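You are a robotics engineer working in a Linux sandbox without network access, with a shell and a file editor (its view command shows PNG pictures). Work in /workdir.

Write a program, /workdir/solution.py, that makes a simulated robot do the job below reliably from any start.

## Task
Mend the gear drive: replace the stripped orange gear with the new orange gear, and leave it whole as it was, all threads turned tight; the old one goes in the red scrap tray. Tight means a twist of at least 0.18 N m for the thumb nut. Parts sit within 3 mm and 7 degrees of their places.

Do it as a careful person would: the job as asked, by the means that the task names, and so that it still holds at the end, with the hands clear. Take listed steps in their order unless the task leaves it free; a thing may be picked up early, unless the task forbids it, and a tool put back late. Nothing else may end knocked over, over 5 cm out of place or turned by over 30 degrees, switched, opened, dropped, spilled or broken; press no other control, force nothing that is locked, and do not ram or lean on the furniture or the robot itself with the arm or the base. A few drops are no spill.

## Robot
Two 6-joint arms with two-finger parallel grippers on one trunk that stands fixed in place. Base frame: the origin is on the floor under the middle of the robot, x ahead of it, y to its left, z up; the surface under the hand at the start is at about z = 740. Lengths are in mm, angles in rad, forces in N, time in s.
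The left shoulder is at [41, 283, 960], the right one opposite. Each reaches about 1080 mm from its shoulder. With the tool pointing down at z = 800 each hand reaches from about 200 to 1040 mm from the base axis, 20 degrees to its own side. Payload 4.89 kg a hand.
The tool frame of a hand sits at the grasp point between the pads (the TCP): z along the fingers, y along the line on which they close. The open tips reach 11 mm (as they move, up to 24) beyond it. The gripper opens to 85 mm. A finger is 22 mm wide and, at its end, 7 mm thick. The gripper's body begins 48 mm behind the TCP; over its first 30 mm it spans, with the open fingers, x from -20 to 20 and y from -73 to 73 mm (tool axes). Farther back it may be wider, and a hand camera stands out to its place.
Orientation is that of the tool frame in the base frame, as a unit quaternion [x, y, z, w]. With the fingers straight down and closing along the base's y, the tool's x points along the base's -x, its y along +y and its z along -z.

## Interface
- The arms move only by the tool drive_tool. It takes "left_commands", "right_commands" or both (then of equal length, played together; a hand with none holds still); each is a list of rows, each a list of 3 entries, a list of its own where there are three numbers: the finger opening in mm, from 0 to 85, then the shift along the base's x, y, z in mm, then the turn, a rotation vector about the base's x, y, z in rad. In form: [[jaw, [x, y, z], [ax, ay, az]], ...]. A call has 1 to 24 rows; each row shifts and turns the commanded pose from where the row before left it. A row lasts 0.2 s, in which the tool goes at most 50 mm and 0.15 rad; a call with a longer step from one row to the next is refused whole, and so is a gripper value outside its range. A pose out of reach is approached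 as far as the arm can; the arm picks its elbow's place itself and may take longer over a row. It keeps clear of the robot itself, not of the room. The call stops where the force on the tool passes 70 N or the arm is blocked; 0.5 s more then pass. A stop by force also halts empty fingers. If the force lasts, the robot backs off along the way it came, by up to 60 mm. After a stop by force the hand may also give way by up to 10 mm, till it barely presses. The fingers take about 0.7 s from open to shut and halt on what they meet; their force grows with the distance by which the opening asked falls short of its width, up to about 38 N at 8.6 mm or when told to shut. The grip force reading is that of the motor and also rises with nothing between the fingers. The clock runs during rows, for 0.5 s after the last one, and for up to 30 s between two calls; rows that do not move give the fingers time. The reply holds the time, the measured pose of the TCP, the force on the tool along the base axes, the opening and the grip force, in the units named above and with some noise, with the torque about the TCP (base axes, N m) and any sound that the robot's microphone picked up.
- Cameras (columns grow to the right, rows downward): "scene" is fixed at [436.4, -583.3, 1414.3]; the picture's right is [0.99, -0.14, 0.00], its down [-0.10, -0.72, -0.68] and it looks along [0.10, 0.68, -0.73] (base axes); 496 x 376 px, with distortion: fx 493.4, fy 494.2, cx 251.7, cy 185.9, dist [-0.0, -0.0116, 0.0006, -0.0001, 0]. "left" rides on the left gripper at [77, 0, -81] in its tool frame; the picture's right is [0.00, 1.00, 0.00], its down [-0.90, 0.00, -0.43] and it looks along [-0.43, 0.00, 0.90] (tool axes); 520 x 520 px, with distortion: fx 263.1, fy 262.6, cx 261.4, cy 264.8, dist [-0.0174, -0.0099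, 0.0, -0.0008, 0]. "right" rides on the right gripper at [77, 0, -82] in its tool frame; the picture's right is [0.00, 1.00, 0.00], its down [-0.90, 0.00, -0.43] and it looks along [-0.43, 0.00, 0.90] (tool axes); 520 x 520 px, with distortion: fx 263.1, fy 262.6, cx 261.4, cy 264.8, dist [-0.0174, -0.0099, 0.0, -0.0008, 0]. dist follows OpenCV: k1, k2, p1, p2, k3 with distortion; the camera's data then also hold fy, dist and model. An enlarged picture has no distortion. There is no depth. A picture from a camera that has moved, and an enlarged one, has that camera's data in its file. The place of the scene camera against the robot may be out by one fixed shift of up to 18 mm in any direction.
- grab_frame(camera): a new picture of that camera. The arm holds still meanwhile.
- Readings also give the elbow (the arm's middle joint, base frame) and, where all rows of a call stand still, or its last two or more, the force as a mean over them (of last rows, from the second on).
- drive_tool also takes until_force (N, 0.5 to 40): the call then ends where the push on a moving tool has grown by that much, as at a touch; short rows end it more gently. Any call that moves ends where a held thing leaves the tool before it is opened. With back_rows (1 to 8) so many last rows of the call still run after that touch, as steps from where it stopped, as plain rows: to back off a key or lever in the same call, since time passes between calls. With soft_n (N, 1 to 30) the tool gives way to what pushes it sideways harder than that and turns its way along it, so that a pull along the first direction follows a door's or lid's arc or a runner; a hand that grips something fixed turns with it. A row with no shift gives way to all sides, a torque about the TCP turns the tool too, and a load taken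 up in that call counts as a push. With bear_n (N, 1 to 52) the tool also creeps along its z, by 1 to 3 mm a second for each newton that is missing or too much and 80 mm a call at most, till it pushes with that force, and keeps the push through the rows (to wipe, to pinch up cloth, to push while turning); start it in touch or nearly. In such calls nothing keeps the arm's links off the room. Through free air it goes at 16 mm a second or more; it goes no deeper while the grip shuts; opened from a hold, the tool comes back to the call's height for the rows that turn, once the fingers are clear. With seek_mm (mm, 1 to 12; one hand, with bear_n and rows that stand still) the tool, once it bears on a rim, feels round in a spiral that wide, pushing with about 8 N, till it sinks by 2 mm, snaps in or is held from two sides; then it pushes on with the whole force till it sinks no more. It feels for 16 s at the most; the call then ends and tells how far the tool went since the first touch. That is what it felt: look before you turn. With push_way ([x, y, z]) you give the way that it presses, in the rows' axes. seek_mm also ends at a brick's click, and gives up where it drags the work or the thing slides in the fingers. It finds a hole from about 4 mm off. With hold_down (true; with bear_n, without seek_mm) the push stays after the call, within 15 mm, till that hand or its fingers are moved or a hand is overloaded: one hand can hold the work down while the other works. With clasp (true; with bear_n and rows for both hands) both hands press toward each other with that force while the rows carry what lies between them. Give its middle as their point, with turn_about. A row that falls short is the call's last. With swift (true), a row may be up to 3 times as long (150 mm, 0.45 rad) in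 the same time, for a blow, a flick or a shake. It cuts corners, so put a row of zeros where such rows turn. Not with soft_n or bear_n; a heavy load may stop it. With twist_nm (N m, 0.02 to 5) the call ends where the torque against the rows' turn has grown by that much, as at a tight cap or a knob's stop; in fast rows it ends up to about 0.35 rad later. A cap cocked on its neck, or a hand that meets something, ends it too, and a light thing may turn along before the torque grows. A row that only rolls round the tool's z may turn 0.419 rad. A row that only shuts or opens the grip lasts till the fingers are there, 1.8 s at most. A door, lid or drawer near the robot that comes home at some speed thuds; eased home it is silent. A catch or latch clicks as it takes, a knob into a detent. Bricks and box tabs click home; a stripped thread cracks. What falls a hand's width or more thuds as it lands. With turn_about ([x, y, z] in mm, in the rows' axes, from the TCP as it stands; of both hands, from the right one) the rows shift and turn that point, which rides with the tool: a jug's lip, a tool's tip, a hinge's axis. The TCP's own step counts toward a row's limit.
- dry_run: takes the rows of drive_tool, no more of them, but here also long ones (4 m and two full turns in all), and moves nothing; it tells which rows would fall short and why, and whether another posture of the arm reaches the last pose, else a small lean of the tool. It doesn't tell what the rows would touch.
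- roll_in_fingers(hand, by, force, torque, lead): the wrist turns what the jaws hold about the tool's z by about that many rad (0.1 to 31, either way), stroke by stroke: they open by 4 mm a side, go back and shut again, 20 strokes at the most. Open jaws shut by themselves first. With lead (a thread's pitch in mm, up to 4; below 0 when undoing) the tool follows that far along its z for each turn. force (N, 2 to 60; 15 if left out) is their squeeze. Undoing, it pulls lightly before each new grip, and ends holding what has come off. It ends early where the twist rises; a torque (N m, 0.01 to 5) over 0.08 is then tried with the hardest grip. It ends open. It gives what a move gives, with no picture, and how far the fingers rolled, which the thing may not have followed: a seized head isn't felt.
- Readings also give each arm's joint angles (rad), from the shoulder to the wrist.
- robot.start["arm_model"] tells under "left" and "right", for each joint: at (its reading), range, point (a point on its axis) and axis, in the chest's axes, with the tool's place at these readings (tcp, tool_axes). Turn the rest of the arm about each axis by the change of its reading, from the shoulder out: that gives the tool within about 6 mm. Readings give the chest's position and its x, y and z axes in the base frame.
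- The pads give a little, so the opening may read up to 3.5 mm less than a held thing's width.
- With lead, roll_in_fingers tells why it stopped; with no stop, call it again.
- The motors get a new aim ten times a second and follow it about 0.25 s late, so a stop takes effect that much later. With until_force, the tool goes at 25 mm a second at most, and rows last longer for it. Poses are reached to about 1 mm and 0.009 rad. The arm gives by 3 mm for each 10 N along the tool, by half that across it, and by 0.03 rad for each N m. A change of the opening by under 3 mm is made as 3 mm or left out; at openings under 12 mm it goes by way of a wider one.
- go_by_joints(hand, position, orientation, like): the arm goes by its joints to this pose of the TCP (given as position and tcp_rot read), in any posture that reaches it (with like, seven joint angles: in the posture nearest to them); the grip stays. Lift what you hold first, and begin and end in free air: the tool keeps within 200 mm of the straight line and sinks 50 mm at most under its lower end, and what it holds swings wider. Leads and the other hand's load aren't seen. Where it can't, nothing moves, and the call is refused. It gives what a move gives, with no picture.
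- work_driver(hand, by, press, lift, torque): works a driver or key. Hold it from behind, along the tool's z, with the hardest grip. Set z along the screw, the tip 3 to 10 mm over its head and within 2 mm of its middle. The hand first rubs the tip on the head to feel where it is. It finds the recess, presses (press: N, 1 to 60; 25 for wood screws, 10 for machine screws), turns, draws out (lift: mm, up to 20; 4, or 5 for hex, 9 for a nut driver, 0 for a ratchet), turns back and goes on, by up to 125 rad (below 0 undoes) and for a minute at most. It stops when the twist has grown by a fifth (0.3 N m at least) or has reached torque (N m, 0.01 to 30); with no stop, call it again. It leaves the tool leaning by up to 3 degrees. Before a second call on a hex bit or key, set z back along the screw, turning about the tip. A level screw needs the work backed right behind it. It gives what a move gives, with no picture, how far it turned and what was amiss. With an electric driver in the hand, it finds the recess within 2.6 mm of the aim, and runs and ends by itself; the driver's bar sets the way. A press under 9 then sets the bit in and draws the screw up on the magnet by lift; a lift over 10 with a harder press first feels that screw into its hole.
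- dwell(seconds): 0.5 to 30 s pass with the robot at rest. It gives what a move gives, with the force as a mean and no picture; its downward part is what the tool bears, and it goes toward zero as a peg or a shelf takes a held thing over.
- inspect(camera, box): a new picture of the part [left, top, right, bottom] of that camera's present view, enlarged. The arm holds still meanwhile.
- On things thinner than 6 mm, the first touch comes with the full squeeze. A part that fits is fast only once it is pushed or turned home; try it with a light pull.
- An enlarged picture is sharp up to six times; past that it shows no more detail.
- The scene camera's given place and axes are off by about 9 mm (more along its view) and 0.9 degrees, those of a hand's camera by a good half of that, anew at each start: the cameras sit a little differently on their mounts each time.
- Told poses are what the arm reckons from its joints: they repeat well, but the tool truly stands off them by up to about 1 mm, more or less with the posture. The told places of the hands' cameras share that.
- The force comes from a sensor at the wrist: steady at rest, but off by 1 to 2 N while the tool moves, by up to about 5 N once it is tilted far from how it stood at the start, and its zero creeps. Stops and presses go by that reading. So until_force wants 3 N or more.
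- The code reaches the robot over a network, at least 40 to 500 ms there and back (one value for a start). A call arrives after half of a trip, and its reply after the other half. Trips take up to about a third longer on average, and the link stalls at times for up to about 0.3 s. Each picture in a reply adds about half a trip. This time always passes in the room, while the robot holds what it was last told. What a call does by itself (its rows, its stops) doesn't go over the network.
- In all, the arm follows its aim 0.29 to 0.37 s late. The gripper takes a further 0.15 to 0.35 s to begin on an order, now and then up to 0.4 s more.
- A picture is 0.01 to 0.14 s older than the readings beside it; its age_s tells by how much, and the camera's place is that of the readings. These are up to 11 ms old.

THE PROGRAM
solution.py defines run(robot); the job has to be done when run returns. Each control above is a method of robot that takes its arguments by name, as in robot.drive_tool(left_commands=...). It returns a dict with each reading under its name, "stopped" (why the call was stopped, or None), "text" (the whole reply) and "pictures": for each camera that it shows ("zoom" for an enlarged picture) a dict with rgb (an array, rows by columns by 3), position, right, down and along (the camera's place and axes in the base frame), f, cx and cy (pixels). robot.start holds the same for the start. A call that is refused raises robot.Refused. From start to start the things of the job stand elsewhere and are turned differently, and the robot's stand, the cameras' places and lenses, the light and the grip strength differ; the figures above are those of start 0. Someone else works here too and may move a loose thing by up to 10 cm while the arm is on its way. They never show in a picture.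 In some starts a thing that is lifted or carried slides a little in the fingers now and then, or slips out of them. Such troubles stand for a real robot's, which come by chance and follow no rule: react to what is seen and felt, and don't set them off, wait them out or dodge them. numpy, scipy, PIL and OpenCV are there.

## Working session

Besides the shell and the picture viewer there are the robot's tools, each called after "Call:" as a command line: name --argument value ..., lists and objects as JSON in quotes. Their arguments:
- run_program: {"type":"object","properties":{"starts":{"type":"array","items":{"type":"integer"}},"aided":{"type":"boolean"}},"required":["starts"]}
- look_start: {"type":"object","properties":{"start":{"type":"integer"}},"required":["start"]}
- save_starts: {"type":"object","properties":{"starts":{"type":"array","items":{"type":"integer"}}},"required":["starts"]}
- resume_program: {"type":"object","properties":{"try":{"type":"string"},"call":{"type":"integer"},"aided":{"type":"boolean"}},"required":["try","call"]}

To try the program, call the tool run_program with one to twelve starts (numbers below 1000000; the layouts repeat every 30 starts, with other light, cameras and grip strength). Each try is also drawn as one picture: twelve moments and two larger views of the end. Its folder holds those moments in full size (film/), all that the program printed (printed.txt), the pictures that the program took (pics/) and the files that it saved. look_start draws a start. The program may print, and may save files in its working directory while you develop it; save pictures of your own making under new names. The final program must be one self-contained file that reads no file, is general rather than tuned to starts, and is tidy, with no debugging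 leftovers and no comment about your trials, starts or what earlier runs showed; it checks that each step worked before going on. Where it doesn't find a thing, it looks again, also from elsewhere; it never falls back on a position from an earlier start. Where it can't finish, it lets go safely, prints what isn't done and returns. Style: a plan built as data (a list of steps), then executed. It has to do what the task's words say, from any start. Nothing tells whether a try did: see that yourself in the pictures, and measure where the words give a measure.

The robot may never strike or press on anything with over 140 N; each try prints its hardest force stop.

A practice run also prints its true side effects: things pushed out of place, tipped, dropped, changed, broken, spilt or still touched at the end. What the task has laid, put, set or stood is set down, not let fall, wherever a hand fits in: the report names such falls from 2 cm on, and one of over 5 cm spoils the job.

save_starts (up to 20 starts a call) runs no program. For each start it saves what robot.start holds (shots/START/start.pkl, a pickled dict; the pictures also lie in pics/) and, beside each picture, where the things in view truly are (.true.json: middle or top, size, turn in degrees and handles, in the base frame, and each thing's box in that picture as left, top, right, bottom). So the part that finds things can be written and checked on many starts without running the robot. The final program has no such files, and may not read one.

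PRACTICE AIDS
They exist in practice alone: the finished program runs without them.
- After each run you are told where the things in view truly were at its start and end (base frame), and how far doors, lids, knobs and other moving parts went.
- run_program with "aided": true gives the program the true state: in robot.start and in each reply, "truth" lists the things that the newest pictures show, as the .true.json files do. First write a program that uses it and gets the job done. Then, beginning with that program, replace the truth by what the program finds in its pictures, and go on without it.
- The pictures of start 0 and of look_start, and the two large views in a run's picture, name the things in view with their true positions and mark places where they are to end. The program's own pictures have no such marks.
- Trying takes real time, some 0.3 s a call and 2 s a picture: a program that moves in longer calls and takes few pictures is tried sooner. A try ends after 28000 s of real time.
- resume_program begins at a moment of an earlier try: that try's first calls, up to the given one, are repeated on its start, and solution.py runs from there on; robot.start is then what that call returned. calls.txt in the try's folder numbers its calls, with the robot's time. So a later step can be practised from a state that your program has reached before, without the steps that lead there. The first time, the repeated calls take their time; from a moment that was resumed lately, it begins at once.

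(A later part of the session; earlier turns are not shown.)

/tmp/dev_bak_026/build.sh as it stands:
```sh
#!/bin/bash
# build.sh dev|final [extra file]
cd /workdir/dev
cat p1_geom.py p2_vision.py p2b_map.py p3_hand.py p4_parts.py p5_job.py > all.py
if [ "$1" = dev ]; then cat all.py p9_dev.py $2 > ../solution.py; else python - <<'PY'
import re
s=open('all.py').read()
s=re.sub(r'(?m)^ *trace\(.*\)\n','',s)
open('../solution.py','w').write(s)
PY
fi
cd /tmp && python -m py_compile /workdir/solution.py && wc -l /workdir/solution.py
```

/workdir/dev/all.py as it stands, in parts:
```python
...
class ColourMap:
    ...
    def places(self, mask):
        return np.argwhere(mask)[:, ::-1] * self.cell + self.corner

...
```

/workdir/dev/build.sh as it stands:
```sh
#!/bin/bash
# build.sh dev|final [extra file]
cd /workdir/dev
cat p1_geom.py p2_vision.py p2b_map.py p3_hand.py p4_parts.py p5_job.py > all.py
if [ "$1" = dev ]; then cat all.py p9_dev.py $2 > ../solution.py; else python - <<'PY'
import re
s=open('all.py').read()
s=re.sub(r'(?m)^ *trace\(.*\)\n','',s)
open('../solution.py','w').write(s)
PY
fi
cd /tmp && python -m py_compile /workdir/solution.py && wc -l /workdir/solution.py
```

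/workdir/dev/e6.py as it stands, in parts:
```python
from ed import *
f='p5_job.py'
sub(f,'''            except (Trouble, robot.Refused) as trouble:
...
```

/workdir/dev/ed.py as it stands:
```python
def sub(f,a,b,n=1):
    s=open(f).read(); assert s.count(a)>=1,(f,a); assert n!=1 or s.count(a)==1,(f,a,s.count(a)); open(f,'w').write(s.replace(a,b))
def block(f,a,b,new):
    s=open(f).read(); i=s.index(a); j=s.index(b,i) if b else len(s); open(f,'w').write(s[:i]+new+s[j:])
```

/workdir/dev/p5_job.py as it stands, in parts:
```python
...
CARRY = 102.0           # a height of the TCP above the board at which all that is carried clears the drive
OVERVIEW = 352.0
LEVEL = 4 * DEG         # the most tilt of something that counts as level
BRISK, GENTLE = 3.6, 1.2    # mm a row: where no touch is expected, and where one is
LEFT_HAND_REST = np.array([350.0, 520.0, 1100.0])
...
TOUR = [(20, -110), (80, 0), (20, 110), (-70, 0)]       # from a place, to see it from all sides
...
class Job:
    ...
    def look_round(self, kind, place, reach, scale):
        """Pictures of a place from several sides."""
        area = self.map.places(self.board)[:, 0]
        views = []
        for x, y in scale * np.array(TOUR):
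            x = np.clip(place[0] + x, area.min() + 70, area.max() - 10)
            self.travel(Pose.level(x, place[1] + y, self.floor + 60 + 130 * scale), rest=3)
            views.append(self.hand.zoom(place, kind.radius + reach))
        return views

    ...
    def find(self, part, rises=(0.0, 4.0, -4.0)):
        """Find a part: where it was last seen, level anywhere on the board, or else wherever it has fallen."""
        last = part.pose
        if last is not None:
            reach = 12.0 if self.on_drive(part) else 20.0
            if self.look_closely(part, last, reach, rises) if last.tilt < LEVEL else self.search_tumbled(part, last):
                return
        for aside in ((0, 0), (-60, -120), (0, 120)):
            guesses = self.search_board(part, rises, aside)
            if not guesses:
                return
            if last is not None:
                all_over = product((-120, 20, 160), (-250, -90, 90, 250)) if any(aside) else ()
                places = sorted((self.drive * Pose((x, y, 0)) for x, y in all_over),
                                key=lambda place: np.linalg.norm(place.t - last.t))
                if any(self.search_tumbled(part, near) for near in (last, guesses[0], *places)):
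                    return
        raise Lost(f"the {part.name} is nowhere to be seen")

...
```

Call:
run_program --starts '[100,113,114,115,116,117,118,119,120,121]' --aided true

```text
start 100: the program ran to its end; ended at 2029 s after 1429 calls; force stops 0; side effects: none; picture: runs/033_start100/film.png
truly, at the start (base frame, mm): small green gear middle [490.0, -63.0, 782.0], turned -70.0 degrees; new orange gear middle [380.0, -287.0, 752.0], turned -74.0 degrees; large blue gear middle [490.0, -157.0, 782.0], turned -90.0 degrees; wooden strip middle [490.0, -110.0, 792.0], turned -90.0 degrees; thumb nut middle [490.0, -18.0, 802.0], turned -90.0 degrees; thumb nut middle [490.0, -202.0, 802.0], turned -90.0 degrees; stripped orange gear middle [490.0, -106.0, 782.0], turned -90.0 degrees; red scrap tray top [495.0, 125.0, 752.0], turned -90.0 degrees; red scrap tray middle [495.0, 125.0, 760.0], turned -90.0 degrees; gear drive leaflet middle [750.0, -81.0, 873.0], turned -83.0 degrees; drive base middle [490.0, -110.0, 777.0], turned -90.0 degrees; folded red t-shirt middle [660.0, -653.0, 771.0], turned -89.0 degrees; folded blue t-shirt middle [668.0, -648.0, 750.0], turned -91.0 degrees; black work board middle [455.0, -110.0, 747.0], turned -90.0 degrees; yellow painting t-shirt middle [655.0, 421.0, 775.0], its own corners (two of the hem, then the upper outer ends) [[660.0, 502.0, 742.0], [678.0, 426.0, 741.0], [557.0, 405.0, 741.0], [728.0, 482.0, 743.0]], the middle of its top edge [602.0, 329.0, 742.0], 17% lying open
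truly, at the end (base frame, mm): small green gear middle [490.0, -64.0, 782.0], turned -70.0 degrees; new orange gear middle [490.0, -106.0, 782.0], turned 0.0 degrees; large blue gear middle [490.0, -157.0, 782.0], turned -90.0 degrees; wooden strip middle [490.0, -111.0, 792.0], turned -90.0 degrees; thumb nut middle [252.0, -24.0, 753.0], turned 8.0 degrees; thumb nut middle [392.0, -173.0, 755.0], turned -95.0 degrees; stripped orange gear middle [496.0, 124.0, 756.0], turned 180.0 degrees; red scrap tray top [495.0, 125.0, 752.0], turned -90.0 degrees; drive base middle [490.0, -110.0, 777.0], turned -90.0 degrees; black work board middle [455.0, -110.0, 747.0], turned -90.0 degrees; gear drive leaflet middle [750.0, -81.0, 873.0], turned -83.0 degrees
492 Trouble while trying to put the strip back: the strip has slipped out of the fingers
589 Trouble while trying to put the second nut on its stud: the second nut has slipped out of the fingers
1307 Trouble while trying to put the second nut on its stud: the second nut is nowhere to be seen
2023 Trouble while trying to put the second nut on its stud: the second nut is nowhere to be seen
2028 Not done: put the second nut on its stud; screw the second nut down; tighten the second nut; put the first nut on its stud; screw the first nut down; tighten the first nut; check that the drive is whole; check that the stripped gear lies in the tray; draw the hand clear

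start 113: the program ran to its end; ended at 1052 s after 668 calls; force stops 0; side effects: none; picture: runs/033_start113/film.png
truly, at the start (base frame, mm): small green gear middle [590.0, -163.0, 782.0], turned -70.0 degrees; new orange gear middle [468.0, -244.0, 752.0], turned 28.0 degrees; large blue gear middle [590.0, -257.0, 782.0], turned -90.0 degrees; wooden strip middle [590.0, -210.0, 792.0], turned -90.0 degrees; thumb nut middle [590.0, -118.0, 802.0], turned -90.0 degrees; thumb nut middle [590.0, -302.0, 802.0], turned -90.0 degrees; stripped orange gear middle [590.0, -206.0, 782.0], turned -90.0 degrees; red scrap tray top [574.0, -27.0, 752.0], turned 91.0 degrees; red scrap tray middle [574.0, -27.0, 760.0], turned 91.0 degrees; drive base middle [590.0, -210.0, 777.0], turned -90.0 degrees; gear drive leaflet middle [880.0, -150.0, 873.0], turned -106.0 degrees; black work board middle [555.0, -210.0, 747.0], turned -90.0 degrees; yellow painting t-shirt middle [755.0, 321.0, 775.0], its own corners (two of the hem, then the upper outer ends) [[760.0, 402.0, 742.0], [778.0, 326.0, 741.0], [657.0, 305.0, 741.0], [828.0, 382.0, 743.0]], the middle of its top edge [702.0, 229.0, 742.0], 17% lying open; folded red t-shirt middle [760.0, -753.0, 771.0], turned -89.0 degrees
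truly, at the end (base frame, mm): small green gear middle [590.0, -163.0, 782.0], turned -70.0 degrees; new orange gear middle [590.0, -205.0, 782.0], turned 180.0 degrees; large blue gear middle [590.0, -256.0, 782.0], turned -90.0 degrees; wooden strip middle [591.0, -210.0, 792.0], turned -90.0 degrees; thumb nut middle [591.0, -118.0, 802.0], turned -74.0 degrees; thumb nut middle [589.0, -302.0, 802.0], turned -173.0 degrees; stripped orange gear middle [574.0, -27.0, 756.0], turned -179.0 degrees; red scrap tray top [574.0, -27.0, 752.0], turned 91.0 degrees; red scrap tray middle [574.0, -27.0, 760.0], turned 91.0 degrees; drive base middle [590.0, -210.0, 777.0], turned -90.0 degrees; black work board middle [555.0, -210.0, 747.0], turned -90.0 degrees; gear drive leaflet middle [880.0, -150.0, 873.0], turned -106.0 degrees
325 Trouble while trying to lay the second nut aside: the second nut has slipped out of the fingers
440 Trouble while trying to put the new gear on its peg: the new gear has slipped out of the fingers
551 Trouble while trying to put the strip back: the strip has slipped out of the fingers
589 Trouble while trying to put the strip back: the strip has slipped out of the fingers
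1052 The drive is mended and the stripped gear lies in the scrap tray.

start 114: the program ran to its end; ended at 1089 s after 728 calls; force stops 0; side effects: none; picture: runs/033_start114/film.png
truly, at the start (base frame, mm): small green gear middle [540.0, -113.0, 782.0], turned -70.0 degrees; new orange gear middle [418.0, -238.0, 752.0], turned 19.0 degrees; large blue gear middle [540.0, -207.0, 782.0], turned -90.0 degrees; wooden strip middle [540.0, -160.0, 792.0], turned -90.0 degrees; thumb nut middle [540.0, -68.0, 802.0], turned -90.0 degrees; thumb nut middle [540.0, -252.0, 802.0], turned -90.0 degrees; stripped orange gear middle [540.0, -156.0, 782.0], turned -90.0 degrees; red scrap tray top [545.0, 75.0, 752.0], turned -90.0 degrees; red scrap tray middle [545.0, 75.0, 760.0], turned -90.0 degrees; gear drive leaflet middle [818.0, -45.0, 873.0], turned -82.0 degrees; drive base middle [540.0, -160.0, 777.0], turned -90.0 degrees; black work board middle [505.0, -160.0, 747.0], turned -90.0 degrees; yellow painting t-shirt middle [705.0, 371.0, 775.0], its own corners (two of the hem, then the upper outer ends) [[710.0, 452.0, 742.0], [728.0, 376.0, 741.0], [607.0, 355.0, 741.0], [778.0, 432.0, 743.0]], the middle of its top edge [652.0, 279.0, 742.0], 17% lying open; folded red t-shirt middle [710.0, -703.0, 771.0], turned -89.0 degrees; folded blue t-shirt middle [718.0, -698.0, 750.0], turned -91.0 degrees
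truly, at the end (base frame, mm): small green gear middle [541.0, -114.0, 782.0], turned -71.0 degrees; new orange gear middle [540.0, -156.0, 782.0], turned 119.0 degrees; large blue gear middle [540.0, -206.0, 782.0], turned -89.0 degrees; wooden strip middle [540.0, -161.0, 792.0], turned -90.0 degrees; thumb nut middle [541.0, -68.0, 802.0], turned -34.0 degrees; thumb nut middle [539.0, -252.0, 802.0], turned -80.0 degrees; stripped orange gear middle [547.0, 74.0, 756.0], turned -180.0 degrees; red scrap tray top [545.0, 75.0, 752.0], turned -90.0 degrees; red scrap tray middle [545.0, 75.0, 760.0], turned -90.0 degrees; gear drive leaflet middle [818.0, -45.0, 873.0], turned -82.0 degrees; drive base middle [540.0, -160.0, 777.0], turned -90.0 degrees; black work board middle [505.0, -160.0, 747.0], turned -90.0 degrees
180 Trouble while trying to lay the first nut aside: the first nut has slipped out of the fingers
500 Trouble while trying to put the second nut on its stud: the second nut has slipped out of the fingers
757 Trouble while trying to put the first nut on its stud: the first nut has slipped out of the fingers
1089 The drive is mended and the stripped gear lies in the scrap tray.

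start 115: the program ran to its end; ended at 935 s after 620 calls; force stops 0; side effects: none; picture: runs/033_start115/film.png
truly, at the start (base frame, mm): small green gear middle [590.0, -163.0, 782.0], turned -70.0 degrees; new orange gear middle [480.0, -263.0, 752.0], turned -156.0 degrees; large blue gear middle [590.0, -256.0, 782.0], turned -90.0 degrees; wooden strip middle [590.0, -210.0, 792.0], turned -90.0 degrees; thumb nut middle [590.0, -118.0, 802.0], turned -90.0 degrees; thumb nut middle [590.0, -302.0, 802.0], turned -90.0 degrees; stripped orange gear middle [590.0, -205.0, 782.0], turned -90.0 degrees; red scrap tray top [595.0, 25.0, 752.0], turned -90.0 degrees; red scrap tray middle [595.0, 25.0, 760.0], turned -90.0 degrees; drive base middle [590.0, -210.0, 777.0], turned -90.0 degrees; black work board middle [555.0, -210.0, 747.0], turned -90.0 degrees; yellow painting t-shirt middle [755.0, 321.0, 775.0], its own corners (two of the hem, then the upper outer ends) [[759.0, 402.0, 742.0], [778.0, 326.0, 741.0], [657.0, 305.0, 741.0], [828.0, 382.0, 743.0]], the middle of its top edge [702.0, 229.0, 742.0], 17% lying open; gear drive leaflet middle [876.0, -200.0, 873.0], turned -88.0 degrees
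truly, at the end (base frame, mm): small green gear middle [590.0, -164.0, 782.0], turned -70.0 degrees; new orange gear middle [590.0, -206.0, 782.0], turned -90.0 degrees; large blue gear middle [590.0, -257.0, 782.0], turned -90.0 degrees; wooden strip middle [589.0, -211.0, 792.0], turned -91.0 degrees; thumb nut middle [591.0, -118.0, 802.0], turned -34.0 degrees; thumb nut middle [589.0, -302.0, 802.0], turned -143.0 degrees; stripped orange gear middle [595.0, 26.0, 756.0], turned 150.0 degrees; red scrap tray top [595.0, 25.0, 752.0], turned -90.0 degrees; red scrap tray middle [595.0, 25.0, 760.0], turned -90.0 degrees; drive base middle [590.0, -210.0, 777.0], turned -90.0 degrees; black work board middle [555.0, -210.0, 747.0], turned -90.0 degrees
191 Trouble while trying to lay the first nut aside: the first nut has slipped out of the fingers
393 Trouble while trying to put the stripped gear in the scrap tray: the old gear has slipped out of the fingers
565 Trouble while trying to put the second nut on its stud: the fingers missed the second nut
604 Trouble while trying to put the second nut on its stud: the second nut has slipped out of the fingers
935 The drive is mended and the stripped gear lies in the scrap tray.

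start 116: the program ran to its end; ended at 1244 s after 820 calls; force stops 0; side effects: none; picture: runs/033_start116/film.png
truly, at the start (base frame, mm): small green gear middle [440.0, -163.0, 782.0], turned -70.0 degrees; new orange gear middle [441.0, -426.0, 752.0], turned 46.0 degrees; large blue gear middle [440.0, -256.0, 782.0], turned -90.0 degrees; wooden strip middle [440.0, -210.0, 792.0], turned -90.0 degrees; thumb nut middle [440.0, -118.0, 802.0], turned -90.0 degrees; thumb nut middle [440.0, -302.0, 802.0], turned -90.0 degrees; stripped orange gear middle [440.0, -205.0, 782.0], turned -90.0 degrees; red scrap tray top [445.0, 25.0, 752.0], turned -90.0 degrees; gear drive leaflet middle [720.0, -72.0, 873.0], turned -91.0 degrees; red scrap tray middle [445.0, 25.0, 760.0], turned -90.0 degrees; drive base middle [440.0, -210.0, 777.0], turned -90.0 degrees; black work board middle [405.0, -210.0, 747.0], turned -90.0 degrees; folded red t-shirt middle [610.0, -753.0, 771.0], turned -89.0 degrees; yellow painting t-shirt middle [605.0, 321.0, 775.0], its own corners (two of the hem, then the upper outer ends) [[609.0, 402.0, 742.0], [628.0, 326.0, 741.0], [507.0, 305.0, 741.0], [678.0, 382.0, 743.0]], the middle of its top edge [552.0, 229.0, 742.0], 17% lying open; folded blue t-shirt middle [619.0, -748.0, 750.0], turned -91.0 degrees
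truly, at the end (base frame, mm): small green gear middle [441.0, -163.0, 782.0], turned -70.0 degrees; new orange gear middle [440.0, -205.0, 782.0], turned 149.0 degrees; large blue gear middle [440.0, -256.0, 782.0], turned -90.0 degrees; wooden strip middle [440.0, -209.0, 792.0], turned -90.0 degrees; thumb nut middle [440.0, -118.0, 802.0], turned 179.0 degrees; thumb nut middle [439.0, -302.0, 802.0], turned -180.0 degrees; stripped orange gear middle [444.0, 25.0, 756.0], turned 180.0 degrees; red scrap tray top [445.0, 25.0, 752.0], turned -90.0 degrees; red scrap tray middle [445.0, 25.0, 760.0], turned -90.0 degrees; gear drive leaflet middle [720.0, -72.0, 873.0], turned -91.0 degrees; drive base middle [440.0, -210.0, 777.0], turned -90.0 degrees; black work board middle [405.0, -210.0, 747.0], turned -90.0 degrees
178 Trouble while trying to lay the first nut aside: the first nut has slipped out of the fingers
557 Trouble while trying to put the new gear on its peg: the new gear has slipped out of the fingers
689 Trouble while trying to put the second nut on its stud: the second nut has slipped out of the fingers
756 Trouble while trying to put the second nut on its stud: the arm was stopped (stopped in row 5 (right hand): the held thing left the tool; the commanded pose is now the measured one)
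811 Trouble while trying to put the second nut on its stud: the fingers missed the second nut
1243 The drive is mended and the stripped gear lies in the scrap tray.

start 117: the program ran to its end; ended at 897 s after 594 calls; force stops 0; side effects: none; picture: runs/033_start117/film.png
truly, at the start (base frame, mm): small green gear middle [440.0, -113.0, 782.0], turned -70.0 degrees; new orange gear middle [342.0, -293.0, 752.0], turned 101.0 degrees; large blue gear middle [440.0, -207.0, 782.0], turned -90.0 degrees; wooden strip middle [440.0, -160.0, 792.0], turned -90.0 degrees; thumb nut middle [440.0, -68.0, 802.0], turned -90.0 degrees; thumb nut middle [440.0, -252.0, 802.0], turned -90.0 degrees; stripped orange gear middle [440.0, -156.0, 782.0], turned -90.0 degrees; red scrap tray top [408.0, 16.0, 752.0], turned -178.0 degrees; red scrap tray middle [408.0, 16.0, 760.0], turned -178.0 degrees; gear drive leaflet middle [722.0, -96.0, 873.0], turned -85.0 degrees; folded red t-shirt middle [610.0, -703.0, 771.0], turned -89.0 degrees; folded blue t-shirt middle [618.0, -698.0, 750.0], turned -91.0 degrees; yellow painting t-shirt middle [605.0, 371.0, 775.0], its own corners (two of the hem, then the upper outer ends) [[610.0, 452.0, 742.0], [628.0, 376.0, 741.0], [507.0, 355.0, 741.0], [678.0, 432.0, 743.0]], the middle of its top edge [552.0, 279.0, 742.0], 17% lying open; drive base middle [440.0, -160.0, 777.0], turned -90.0 degrees
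truly, at the end (base frame, mm): small green gear middle [441.0, -115.0, 782.0], turned -71.0 degrees; new orange gear middle [440.0, -157.0, 782.0], turned -120.0 degrees; large blue gear middle [440.0, -207.0, 782.0], turned -91.0 degrees; wooden strip middle [441.0, -161.0, 792.0], turned -90.0 degrees; thumb nut middle [441.0, -69.0, 802.0], turned -147.0 degrees; thumb nut middle [439.0, -253.0, 802.0], turned -140.0 degrees; stripped orange gear middle [410.0, 15.0, 756.0], turned 152.0 degrees; red scrap tray top [408.0, 16.0, 752.0], turned -178.0 degrees; red scrap tray middle [408.0, 16.0, 760.0], turned -178.0 degrees; drive base middle [440.0, -161.0, 777.0], turned -90.0 degrees; black work board middle [405.0, -160.0, 747.0], turned -90.0 degrees; gear drive leaflet middle [722.0, -96.0, 873.0], turned -85.0 degrees; yellow painting t-shirt middle [605.0, 371.0, 775.0], its own corners (two of the hem, then the upper outer ends) [[610.0, 452.0, 742.0], [628.0, 376.0, 741.0], [507.0, 355.0, 741.0], [678.0, 432.0, 743.0]], the middle of its top edge [552.0, 279.0, 742.0], 17% lying open
407 Trouble while trying to put the stripped gear in the scrap tray: the old gear has slipped out of the fingers
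897 The drive is mended and the stripped gear lies in the scrap tray.

start 118: the program ran to its end; ended at 1093 s after 640 calls; force stops 0; side effects: none; picture: runs/033_start118/film.png
truly, at the start (base frame, mm): small green gear middle [540.0, -113.0, 782.0], turned -70.0 degrees; new orange gear middle [463.0, -361.0, 752.0], turned -122.0 degrees; large blue gear middle [540.0, -207.0, 782.0], turned -90.0 degrees; wooden strip middle [540.0, -160.0, 792.0], turned -90.0 degrees; thumb nut middle [540.0, -68.0, 802.0], turned -90.0 degrees; thumb nut middle [540.0, -252.0, 802.0], turned -90.0 degrees; stripped orange gear middle [540.0, -156.0, 782.0], turned -90.0 degrees; red scrap tray top [545.0, 75.0, 752.0], turned -90.0 degrees; yellow painting t-shirt middle [705.0, 371.0, 775.0], its own corners (two of the hem, then the upper outer ends) [[710.0, 452.0, 742.0], [728.0, 376.0, 741.0], [607.0, 355.0, 741.0], [778.0, 432.0, 743.0]], the middle of its top edge [652.0, 279.0, 742.0], 17% lying open; red scrap tray middle [545.0, 75.0, 760.0], turned -90.0 degrees; folded red t-shirt middle [710.0, -703.0, 771.0], turned -89.0 degrees; folded blue t-shirt middle [718.0, -698.0, 750.0], turned -91.0 degrees; gear drive leaflet middle [853.0, -114.0, 873.0], turned -95.0 degrees
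truly, at the end (base frame, mm): small green gear middle [540.0, -114.0, 782.0], turned -70.0 degrees; new orange gear middle [540.0, -156.0, 782.0], turned -58.0 degrees; large blue gear middle [539.0, -206.0, 782.0], turned -91.0 degrees; wooden strip middle [540.0, -160.0, 792.0], turned -90.0 degrees; thumb nut middle [541.0, -68.0, 802.0], turned -143.0 degrees; thumb nut middle [539.0, -252.0, 802.0], turned -79.0 degrees; stripped orange gear middle [545.0, 75.0, 756.0], turned -180.0 degrees; red scrap tray top [545.0, 75.0, 752.0], turned -90.0 degrees; red scrap tray middle [545.0, 75.0, 760.0], turned -90.0 degrees; drive base middle [540.0, -160.0, 777.0], turned -90.0 degrees; black work board middle [505.0, -160.0, 747.0], turned -90.0 degrees
219 Trouble while trying to lay the first nut aside: the first nut has slipped out of the fingers
539 Trouble while trying to put the strip back: the strip has slipped out of the fingers
660 Trouble while trying to put the second nut on its stud: the fingers missed the second nut
1092 The drive is mended and the stripped gear lies in the scrap tray.

start 119: the program ran to its end; ended at 905 s after 580 calls; force stops 0; side effects: none; picture: runs/033_start119/film.png
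truly, at the start (base frame, mm): small green gear middle [440.0, 37.0, 782.0], turned -70.0 degrees; new orange gear middle [365.0, -168.0, 752.0], turned 68.0 degrees; large blue gear middle [440.0, -57.0, 782.0], turned -90.0 degrees; wooden strip middle [440.0, -10.0, 792.0], turned -90.0 degrees; thumb nut middle [440.0, 82.0, 802.0], turned -90.0 degrees; thumb nut middle [440.0, -102.0, 802.0], turned -90.0 degrees; stripped orange gear middle [440.0, -6.0, 782.0], turned -90.0 degrees; red scrap tray top [445.0, 225.0, 752.0], turned -90.0 degrees; yellow painting t-shirt middle [605.0, 521.0, 775.0], its own corners (two of the hem, then the upper outer ends) [[610.0, 602.0, 742.0], [628.0, 526.0, 741.0], [507.0, 505.0, 741.0], [678.0, 582.0, 743.0]], the middle of its top edge [552.0, 429.0, 742.0], 17% lying open; gear drive leaflet middle [689.0, 26.0, 873.0], turned -90.0 degrees; drive base middle [440.0, -10.0, 777.0], turned -90.0 degrees; black work board middle [405.0, -10.0, 747.0], turned -90.0 degrees; red scrap tray middle [445.0, 225.0, 760.0], turned -90.0 degrees
truly, at the end (base frame, mm): small green gear middle [441.0, 37.0, 782.0], turned -71.0 degrees; new orange gear middle [440.0, -5.0, 782.0], turned 151.0 degrees; large blue gear middle [440.0, -56.0, 782.0], turned -91.0 degrees; wooden strip middle [440.0, -9.0, 792.0], turned -91.0 degrees; thumb nut middle [441.0, 82.0, 802.0], turned -145.0 degrees; thumb nut middle [439.0, -102.0, 802.0], turned -146.0 degrees; stripped orange gear middle [445.0, 224.0, 756.0], turned -180.0 degrees; red scrap tray top [445.0, 225.0, 752.0], turned -90.0 degrees; red scrap tray middle [445.0, 225.0, 760.0], turned -90.0 degrees; drive base middle [440.0, -10.0, 777.0], turned -90.0 degrees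; yellow painting t-shirt middle [605.0, 521.0, 775.0], its own corners (two of the hem, then the upper outer ends) [[610.0, 602.0, 742.0], [628.0, 526.0, 741.0], [507.0, 505.0, 741.0], [678.0, 582.0, 743.0]], the middle of its top edge [552.0, 429.0, 742.0], 17% lying open; gear drive leaflet middle [689.0, 26.0, 873.0], turned -90.0 degrees; black work board middle [405.0, -10.0, 747.0], turned -90.0 degrees
435 Trouble while trying to put the new gear on its peg: the new gear has slipped out of the fingers
506 Trouble while trying to put the strip back: the strip has slipped out of the fingers
905 The drive is mended and the stripped gear lies in the scrap tray.

start 120: the program ran to its end; ended at 1081 s after 724 calls; force stops 0; side effects: none; picture: runs/033_start120/film.png
truly, at the start (base frame, mm): small green gear middle [540.0, -13.0, 782.0], turned -70.0 degrees; new orange gear middle [563.0, -246.0, 752.0], turned -132.0 degrees; large blue gear middle [540.0, -106.0, 782.0], turned -90.0 degrees; wooden strip middle [540.0, -60.0, 792.0], turned -90.0 degrees; thumb nut middle [540.0, 32.0, 802.0], turned -90.0 degrees; thumb nut middle [540.0, -152.0, 802.0], turned -90.0 degrees; stripped orange gear middle [540.0, -55.0, 782.0], turned -90.0 degrees; red scrap tray top [545.0, 175.0, 752.0], turned -90.0 degrees; red scrap tray middle [545.0, 175.0, 760.0], turned -90.0 degrees; drive base middle [540.0, -60.0, 777.0], turned -90.0 degrees; folded red t-shirt middle [710.0, -603.0, 771.0], turned -89.0 degrees; gear drive leaflet middle [828.0, 41.0, 873.0], turned -84.0 degrees; black work board middle [505.0, -60.0, 747.0], turned -90.0 degrees; folded blue t-shirt middle [719.0, -598.0, 750.0], turned -91.0 degrees
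truly, at the end (base frame, mm): small green gear middle [541.0, -14.0, 782.0], turned -70.0 degrees; new orange gear middle [540.0, -55.0, 782.0], turned -30.0 degrees; large blue gear middle [540.0, -106.0, 782.0], turned -90.0 degrees; wooden strip middle [541.0, -60.0, 792.0], turned -91.0 degrees; thumb nut middle [541.0, 33.0, 802.0], turned 3.0 degrees; thumb nut middle [539.0, -151.0, 802.0], turned 67.0 degrees; stripped orange gear middle [546.0, 176.0, 756.0], turned -180.0 degrees; red scrap tray top [545.0, 175.0, 752.0], turned -90.0 degrees; red scrap tray middle [545.0, 175.0, 760.0], turned -90.0 degrees; drive base middle [540.0, -59.0, 777.0], turned -90.0 degrees; gear drive leaflet middle [828.0, 41.0, 873.0], turned -84.0 degrees; black work board middle [505.0, -60.0, 747.0], turned -90.0 degrees
178 Trouble while trying to lay the first nut aside: the first nut has slipped out of the fingers
474 Trouble while trying to lay the strip aside: the strip has slipped out of the fingers
672 Trouble while trying to put the second nut on its stud: the second nut has slipped out of the fingers
1081 The drive is mended and the stripped gear lies in the scrap tray.

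start 121: the program ran to its end; ended at 995 s after 560 calls; force stops 0; side effects: none; picture: runs/033_start121/film.png
truly, at the start (base frame, mm): small green gear middle [490.0, -63.0, 782.0], turned -70.0 degrees; new orange gear middle [550.0, -287.0, 752.0], turned 28.0 degrees; large blue gear middle [490.0, -156.0, 782.0], turned -90.0 degrees; wooden strip middle [490.0, -110.0, 792.0], turned -90.0 degrees; thumb nut middle [490.0, -18.0, 802.0], turned -90.0 degrees; thumb nut middle [490.0, -202.0, 802.0], turned -90.0 degrees; stripped orange gear middle [490.0, -105.0, 782.0], turned -90.0 degrees; red scrap tray top [495.0, 125.0, 752.0], turned -90.0 degrees; yellow painting t-shirt middle [655.0, 421.0, 775.0], its own corners (two of the hem, then the upper outer ends) [[659.0, 502.0, 742.0], [678.0, 426.0, 741.0], [557.0, 405.0, 741.0], [728.0, 482.0, 743.0]], the middle of its top edge [602.0, 329.0, 742.0], 17% lying open; red scrap tray middle [495.0, 125.0, 760.0], turned -90.0 degrees; gear drive leaflet middle [785.0, -50.0, 873.0], turned -76.0 degrees; folded red t-shirt middle [660.0, -653.0, 771.0], turned -89.0 degrees; folded blue t-shirt middle [669.0, -648.0, 750.0], turned -91.0 degrees
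truly, at the end (base frame, mm): small green gear middle [491.0, -63.0, 782.0], turned -70.0 degrees; new orange gear middle [490.0, -105.0, 782.0], turned 90.0 degrees; large blue gear middle [490.0, -156.0, 782.0], turned -90.0 degrees; wooden strip middle [491.0, -109.0, 792.0], turned -91.0 degrees; thumb nut middle [491.0, -17.0, 802.0], turned -145.0 degrees; thumb nut middle [489.0, -201.0, 802.0], turned -151.0 degrees; stripped orange gear middle [496.0, 124.0, 756.0], turned -180.0 degrees; red scrap tray top [495.0, 125.0, 752.0], turned -90.0 degrees; red scrap tray middle [495.0, 125.0, 760.0], turned -90.0 degrees; drive base middle [490.0, -109.0, 777.0], turned -90.0 degrees; black work board middle [455.0, -110.0, 747.0], turned -90.0 degrees; gear drive leaflet middle [785.0, -50.0, 873.0], turned -76.0 degrees
225 Trouble while trying to lay the first nut aside: the first nut has slipped out of the fingers
367 Trouble while trying to lay the second nut aside: the second nut has slipped out of the fingers
994 The drive is mended and the stripped gear lies in the scrap tray.
```

```bash
cd /workdir/dev; cat > e7.py <<'E'
from ed import *
f='p5_job.py'
sub(f,'product((-120, 20, 160), (-250, -90, 90, 250))','product((-230, -110, 20, 160), (-250, -90, 90, 250))')
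sub(f,'''        area = self.map.places(self.board)[:, 0]
        views = []
        for x, y in scale * np.array(TOUR):
            x = np.clip(place[0] + x, area.min() + 70, area.max() - 10)
''','''        far_edge = self.map.places(self.board)[:, 0].max()
        views = []
        for x, y in scale * np.array(TOUR):
            x = np.clip(place[0] + x, NEAREST_X, far_edge - 10)
''')
sub(f,'''OVERVIEW = 352.0
''','''OVERVIEW = 352.0
NEAREST_X = 320.0       # at which the hand still moves about freely in front of the trunk
''')
E
python e7.py; grep -n "!! Trouble" ../runs/033_start100/trace.txt | cut -c1-100; grep "second nut on its stud" ../runs/033_start100/state.txt | cut -c1-60
```

```text
173:298 493 !! Trouble while trying to put the strip back: the strip has slipped out of the fingers
211:361 590 !! Trouble while trying to put the second nut on its stud: the second nut has slipped ou
294:893 1307 !! Trouble while trying to put the second nut on its stud: the second nut is nowhere to
376:1426 2024 !! Trouble while trying to put the second nut on its stud: the second nut is nowhere t
{"call": 347, "step": "put the second nut on its stud", "flo
{"call": 362, "step": "put the second nut on its stud", "flo
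{"call": 895, "step": "put the second nut on its stud", "flo
```

```bash
cd /workdir/dev; python resume.py 033_start100 362 "screw the second nut down"
```

```text
1792 /workdir/solution.py
resume at call 362 put the second nut on its stud
```

Call:
resume_program --try "033_start100" --call 362

```text
start 100: the program ran to its end; ended at 1063 s after 326 calls; force stops 0; side effects: gd nut0 is still touched; picture: runs/034_start100/film.png
truly, at the start (base frame, mm): small green gear middle [490.0, -63.0, 782.0], turned -70.0 degrees; new orange gear middle [380.0, -287.0, 752.0], turned -74.0 degrees; large blue gear middle [490.0, -157.0, 782.0], turned -90.0 degrees; wooden strip middle [490.0, -110.0, 792.0], turned -90.0 degrees; thumb nut middle [490.0, -18.0, 802.0], turned -90.0 degrees; thumb nut middle [490.0, -202.0, 802.0], turned -90.0 degrees; stripped orange gear middle [490.0, -106.0, 782.0], turned -90.0 degrees; red scrap tray top [495.0, 125.0, 752.0], turned -90.0 degrees; red scrap tray middle [495.0, 125.0, 760.0], turned -90.0 degrees; gear drive leaflet middle [750.0, -81.0, 873.0], turned -83.0 degrees; drive base middle [490.0, -110.0, 777.0], turned -90.0 degrees; folded red t-shirt middle [660.0, -653.0, 771.0], turned -89.0 degrees; folded blue t-shirt middle [668.0, -648.0, 750.0], turned -91.0 degrees; black work board middle [455.0, -110.0, 747.0], turned -90.0 degrees; yellow painting t-shirt middle [655.0, 421.0, 775.0], its own corners (two of the hem, then the upper outer ends) [[660.0, 502.0, 742.0], [678.0, 426.0, 741.0], [557.0, 405.0, 741.0], [728.0, 482.0, 743.0]], the middle of its top edge [602.0, 329.0, 742.0], 17% lying open
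truly, at the end (base frame, mm): small green gear middle [490.0, -65.0, 783.0], turned -70.0 degrees; new orange gear middle [490.0, -107.0, 783.0], turned 0.0 degrees; large blue gear middle [490.0, -157.0, 783.0], turned -90.0 degrees; wooden strip middle [489.0, -111.0, 792.0], turned -90.0 degrees; thumb nut middle [490.0, -19.0, 802.0], turned 142.0 degrees; thumb nut middle [392.0, -174.0, 755.0], turned -95.0 degrees; stripped orange gear middle [496.0, 124.0, 756.0], turned 180.0 degrees; red scrap tray top [495.0, 125.0, 752.0], turned -90.0 degrees; drive base middle [490.0, -111.0, 778.0], turned -90.0 degrees; black work board middle [455.0, -110.0, 747.0], turned -90.0 degrees; red scrap tray middle [495.0, 125.0, 760.0], turned -90.0 degrees; gear drive leaflet middle [750.0, -81.0, 873.0], turned -83.0 degrees
1063 The drive is mended and the stripped gear lies in the scrap tray.
```

```bash
cd /workdir/dev; python resume.py 026_start100 385 "put the strip back"
```

```text
1792 /workdir/solution.py
resume at call 356 put the strip back
```

Call:
resume_program --try "026_start100" --call 356

```text
start 100: the program ran to its end; ended at 734 s after 117 calls; force stops 0; side effects: none; picture: runs/035_start100/film.png
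truly, at the start (base frame, mm): small green gear middle [490.0, -63.0, 782.0], turned -70.0 degrees; new orange gear middle [380.0, -287.0, 752.0], turned -74.0 degrees; large blue gear middle [490.0, -157.0, 782.0], turned -90.0 degrees; wooden strip middle [490.0, -110.0, 792.0], turned -90.0 degrees; thumb nut middle [490.0, -18.0, 802.0], turned -90.0 degrees; thumb nut middle [490.0, -202.0, 802.0], turned -90.0 degrees; stripped orange gear middle [490.0, -106.0, 782.0], turned -90.0 degrees; red scrap tray top [495.0, 125.0, 752.0], turned -90.0 degrees; red scrap tray middle [495.0, 125.0, 760.0], turned -90.0 degrees; gear drive leaflet middle [750.0, -81.0, 873.0], turned -83.0 degrees; drive base middle [490.0, -110.0, 777.0], turned -90.0 degrees; folded red t-shirt middle [660.0, -653.0, 771.0], turned -89.0 degrees; folded blue t-shirt middle [668.0, -648.0, 750.0], turned -91.0 degrees; black work board middle [455.0, -110.0, 747.0], turned -90.0 degrees; yellow painting t-shirt middle [655.0, 421.0, 775.0], its own corners (two of the hem, then the upper outer ends) [[660.0, 502.0, 742.0], [678.0, 426.0, 741.0], [557.0, 405.0, 741.0], [728.0, 482.0, 743.0]], the middle of its top edge [602.0, 329.0, 742.0], 17% lying open
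truly, at the end (base frame, mm): small green gear middle [490.0, -64.0, 782.0], turned -70.0 degrees; new orange gear middle [490.0, -107.0, 782.0], turned 31.0 degrees; large blue gear middle [490.0, -157.0, 782.0], turned -90.0 degrees; wooden strip middle [490.0, -111.0, 792.0], turned -90.0 degrees; thumb nut middle [405.0, -24.0, 755.0], turned -22.0 degrees; thumb nut middle [392.0, -175.0, 755.0], turned -25.0 degrees; stripped orange gear middle [496.0, 124.0, 756.0], turned 120.0 degrees; red scrap tray top [495.0, 125.0, 752.0], turned -90.0 degrees; drive base middle [490.0, -111.0, 777.0], turned -90.0 degrees; black work board middle [455.0, -110.0, 747.0], turned -90.0 degrees; gear drive leaflet middle [750.0, -81.0, 873.0], turned -83.0 degrees; red scrap tray middle [495.0, 125.0, 760.0], turned -90.0 degrees
628 Trouble while trying to put the strip back: the fingers could not get round the strip
733 The drive is mended and the stripped gear lies in the scrap tray.
```

```bash
cd /workdir/dev; ./build.sh final; python lint.py; mkdir -p v4; cp p*.py v4/; cp ../solution.py v4/solution_final.py; grep -n -i -E "trace|STATE|json|truth|open\(|debug|trial|start [0-9]|earlier|pickle" ../solution.py; grep -n -B1 -A1 "^$" ../solution.py | grep -c . >/dev/null; tail -62 ../solution.py; md5sum ../solution.py
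```

```text
1704 /workdir/solution.py
once: ['__call__', '__mul__']
attr never read: set()
unknown: set()
        for action in (self.put_on_board, self.put_on_board, self.put_down_here):
            if self.carried is not None:
                try:
                    action()
                except Exception:
                    self.recover()
        try:
            self.withdraw()
        except Exception as trouble:
            print(f"The hand is not clear: {trouble}")

    def put_down_here(self):
        self.hand.feel(TABLE_TOP - self.hand.pose.t[2], 2)
        self.release()


# Each step: what it is for, the method that does it, and the parts it is about.
PLAN = [
    ("move the left hand out of the way", Job.clear_left_hand, ()),
    ("find the new gear", Job.find_roughly, ("new gear",)),
    ("feel the height of the board", Job.feel_board, ("new gear",)),
    ("calibrate the hand's camera", Job.calibrate, ("new gear",)),
    ("measure the drive", Job.study_drive, ("first nut", "second nut", "strip", "old gear")),
    ("choose places for the nuts", Job.choose_places, ("first nut", "second nut")),
    ("unscrew the first nut", Job.unscrew, ("first nut",)),
    ("lay the first nut aside", Job.lay_aside, ("first nut",)),
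    ("unscrew the second nut", Job.unscrew, ("second nut",)),
    ("lay the second nut aside", Job.lay_aside, ("second nut",)),
    ("lay the strip aside", Job.lay_aside, ("strip",)),
    ("put the stripped gear in the scrap tray", Job.scrap, ("old gear",)),
    ("put the new gear on its peg", Job.put_on, ("new gear",)),
    ("put the strip back", Job.put_on, ("strip",)),
    ("put the second nut on its stud", Job.put_on, ("second nut",)),
    ("screw the second nut down", Job.screw_down, ("second nut",)),
    ("tighten the second nut", Job.tighten, ("second nut",)),
    ("put the first nut on its stud", Job.put_on, ("first nut",)),
    ("screw the first nut down", Job.screw_down, ("first nut",)),
    ("tighten the first nut", Job.tighten, ("first nut",)),
    ("check that the drive is whole", Job.check_fitted, ("strip", "first nut", "second nut")),
    ("check that the stripped gear lies in the tray", Job.check_scrapped, ("old gear",)),
    ("draw the hand clear", Job.withdraw, ()),
]
ATTEMPTS = 8            # at each step; a search of the whole place in vain uses up half of them


def run(robot):
    job = Job(robot)
    for number, (purpose, action, names) in enumerate(PLAN):
        attempts = ATTEMPTS
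        while attempts > 0:
            try:
                action(job, *names)
                break
            except Exception as trouble:    # a Trouble, a refused call, or a picture that cannot be worked out
                print(f"Trouble while trying to {purpose}: {trouble}")
                attempts -= ATTEMPTS // 2 if isinstance(trouble, Lost) else 1
                job.recover()
        else:
            job.give_up()
            print("Not done: " + "; ".join(step[0] for step in PLAN[number:]))
            return
    print("The drive is mended and the stripped gear lies in the scrap tray.")
4d1047c5312d0fee45a3324a4ebc16c5  ../solution.py
```

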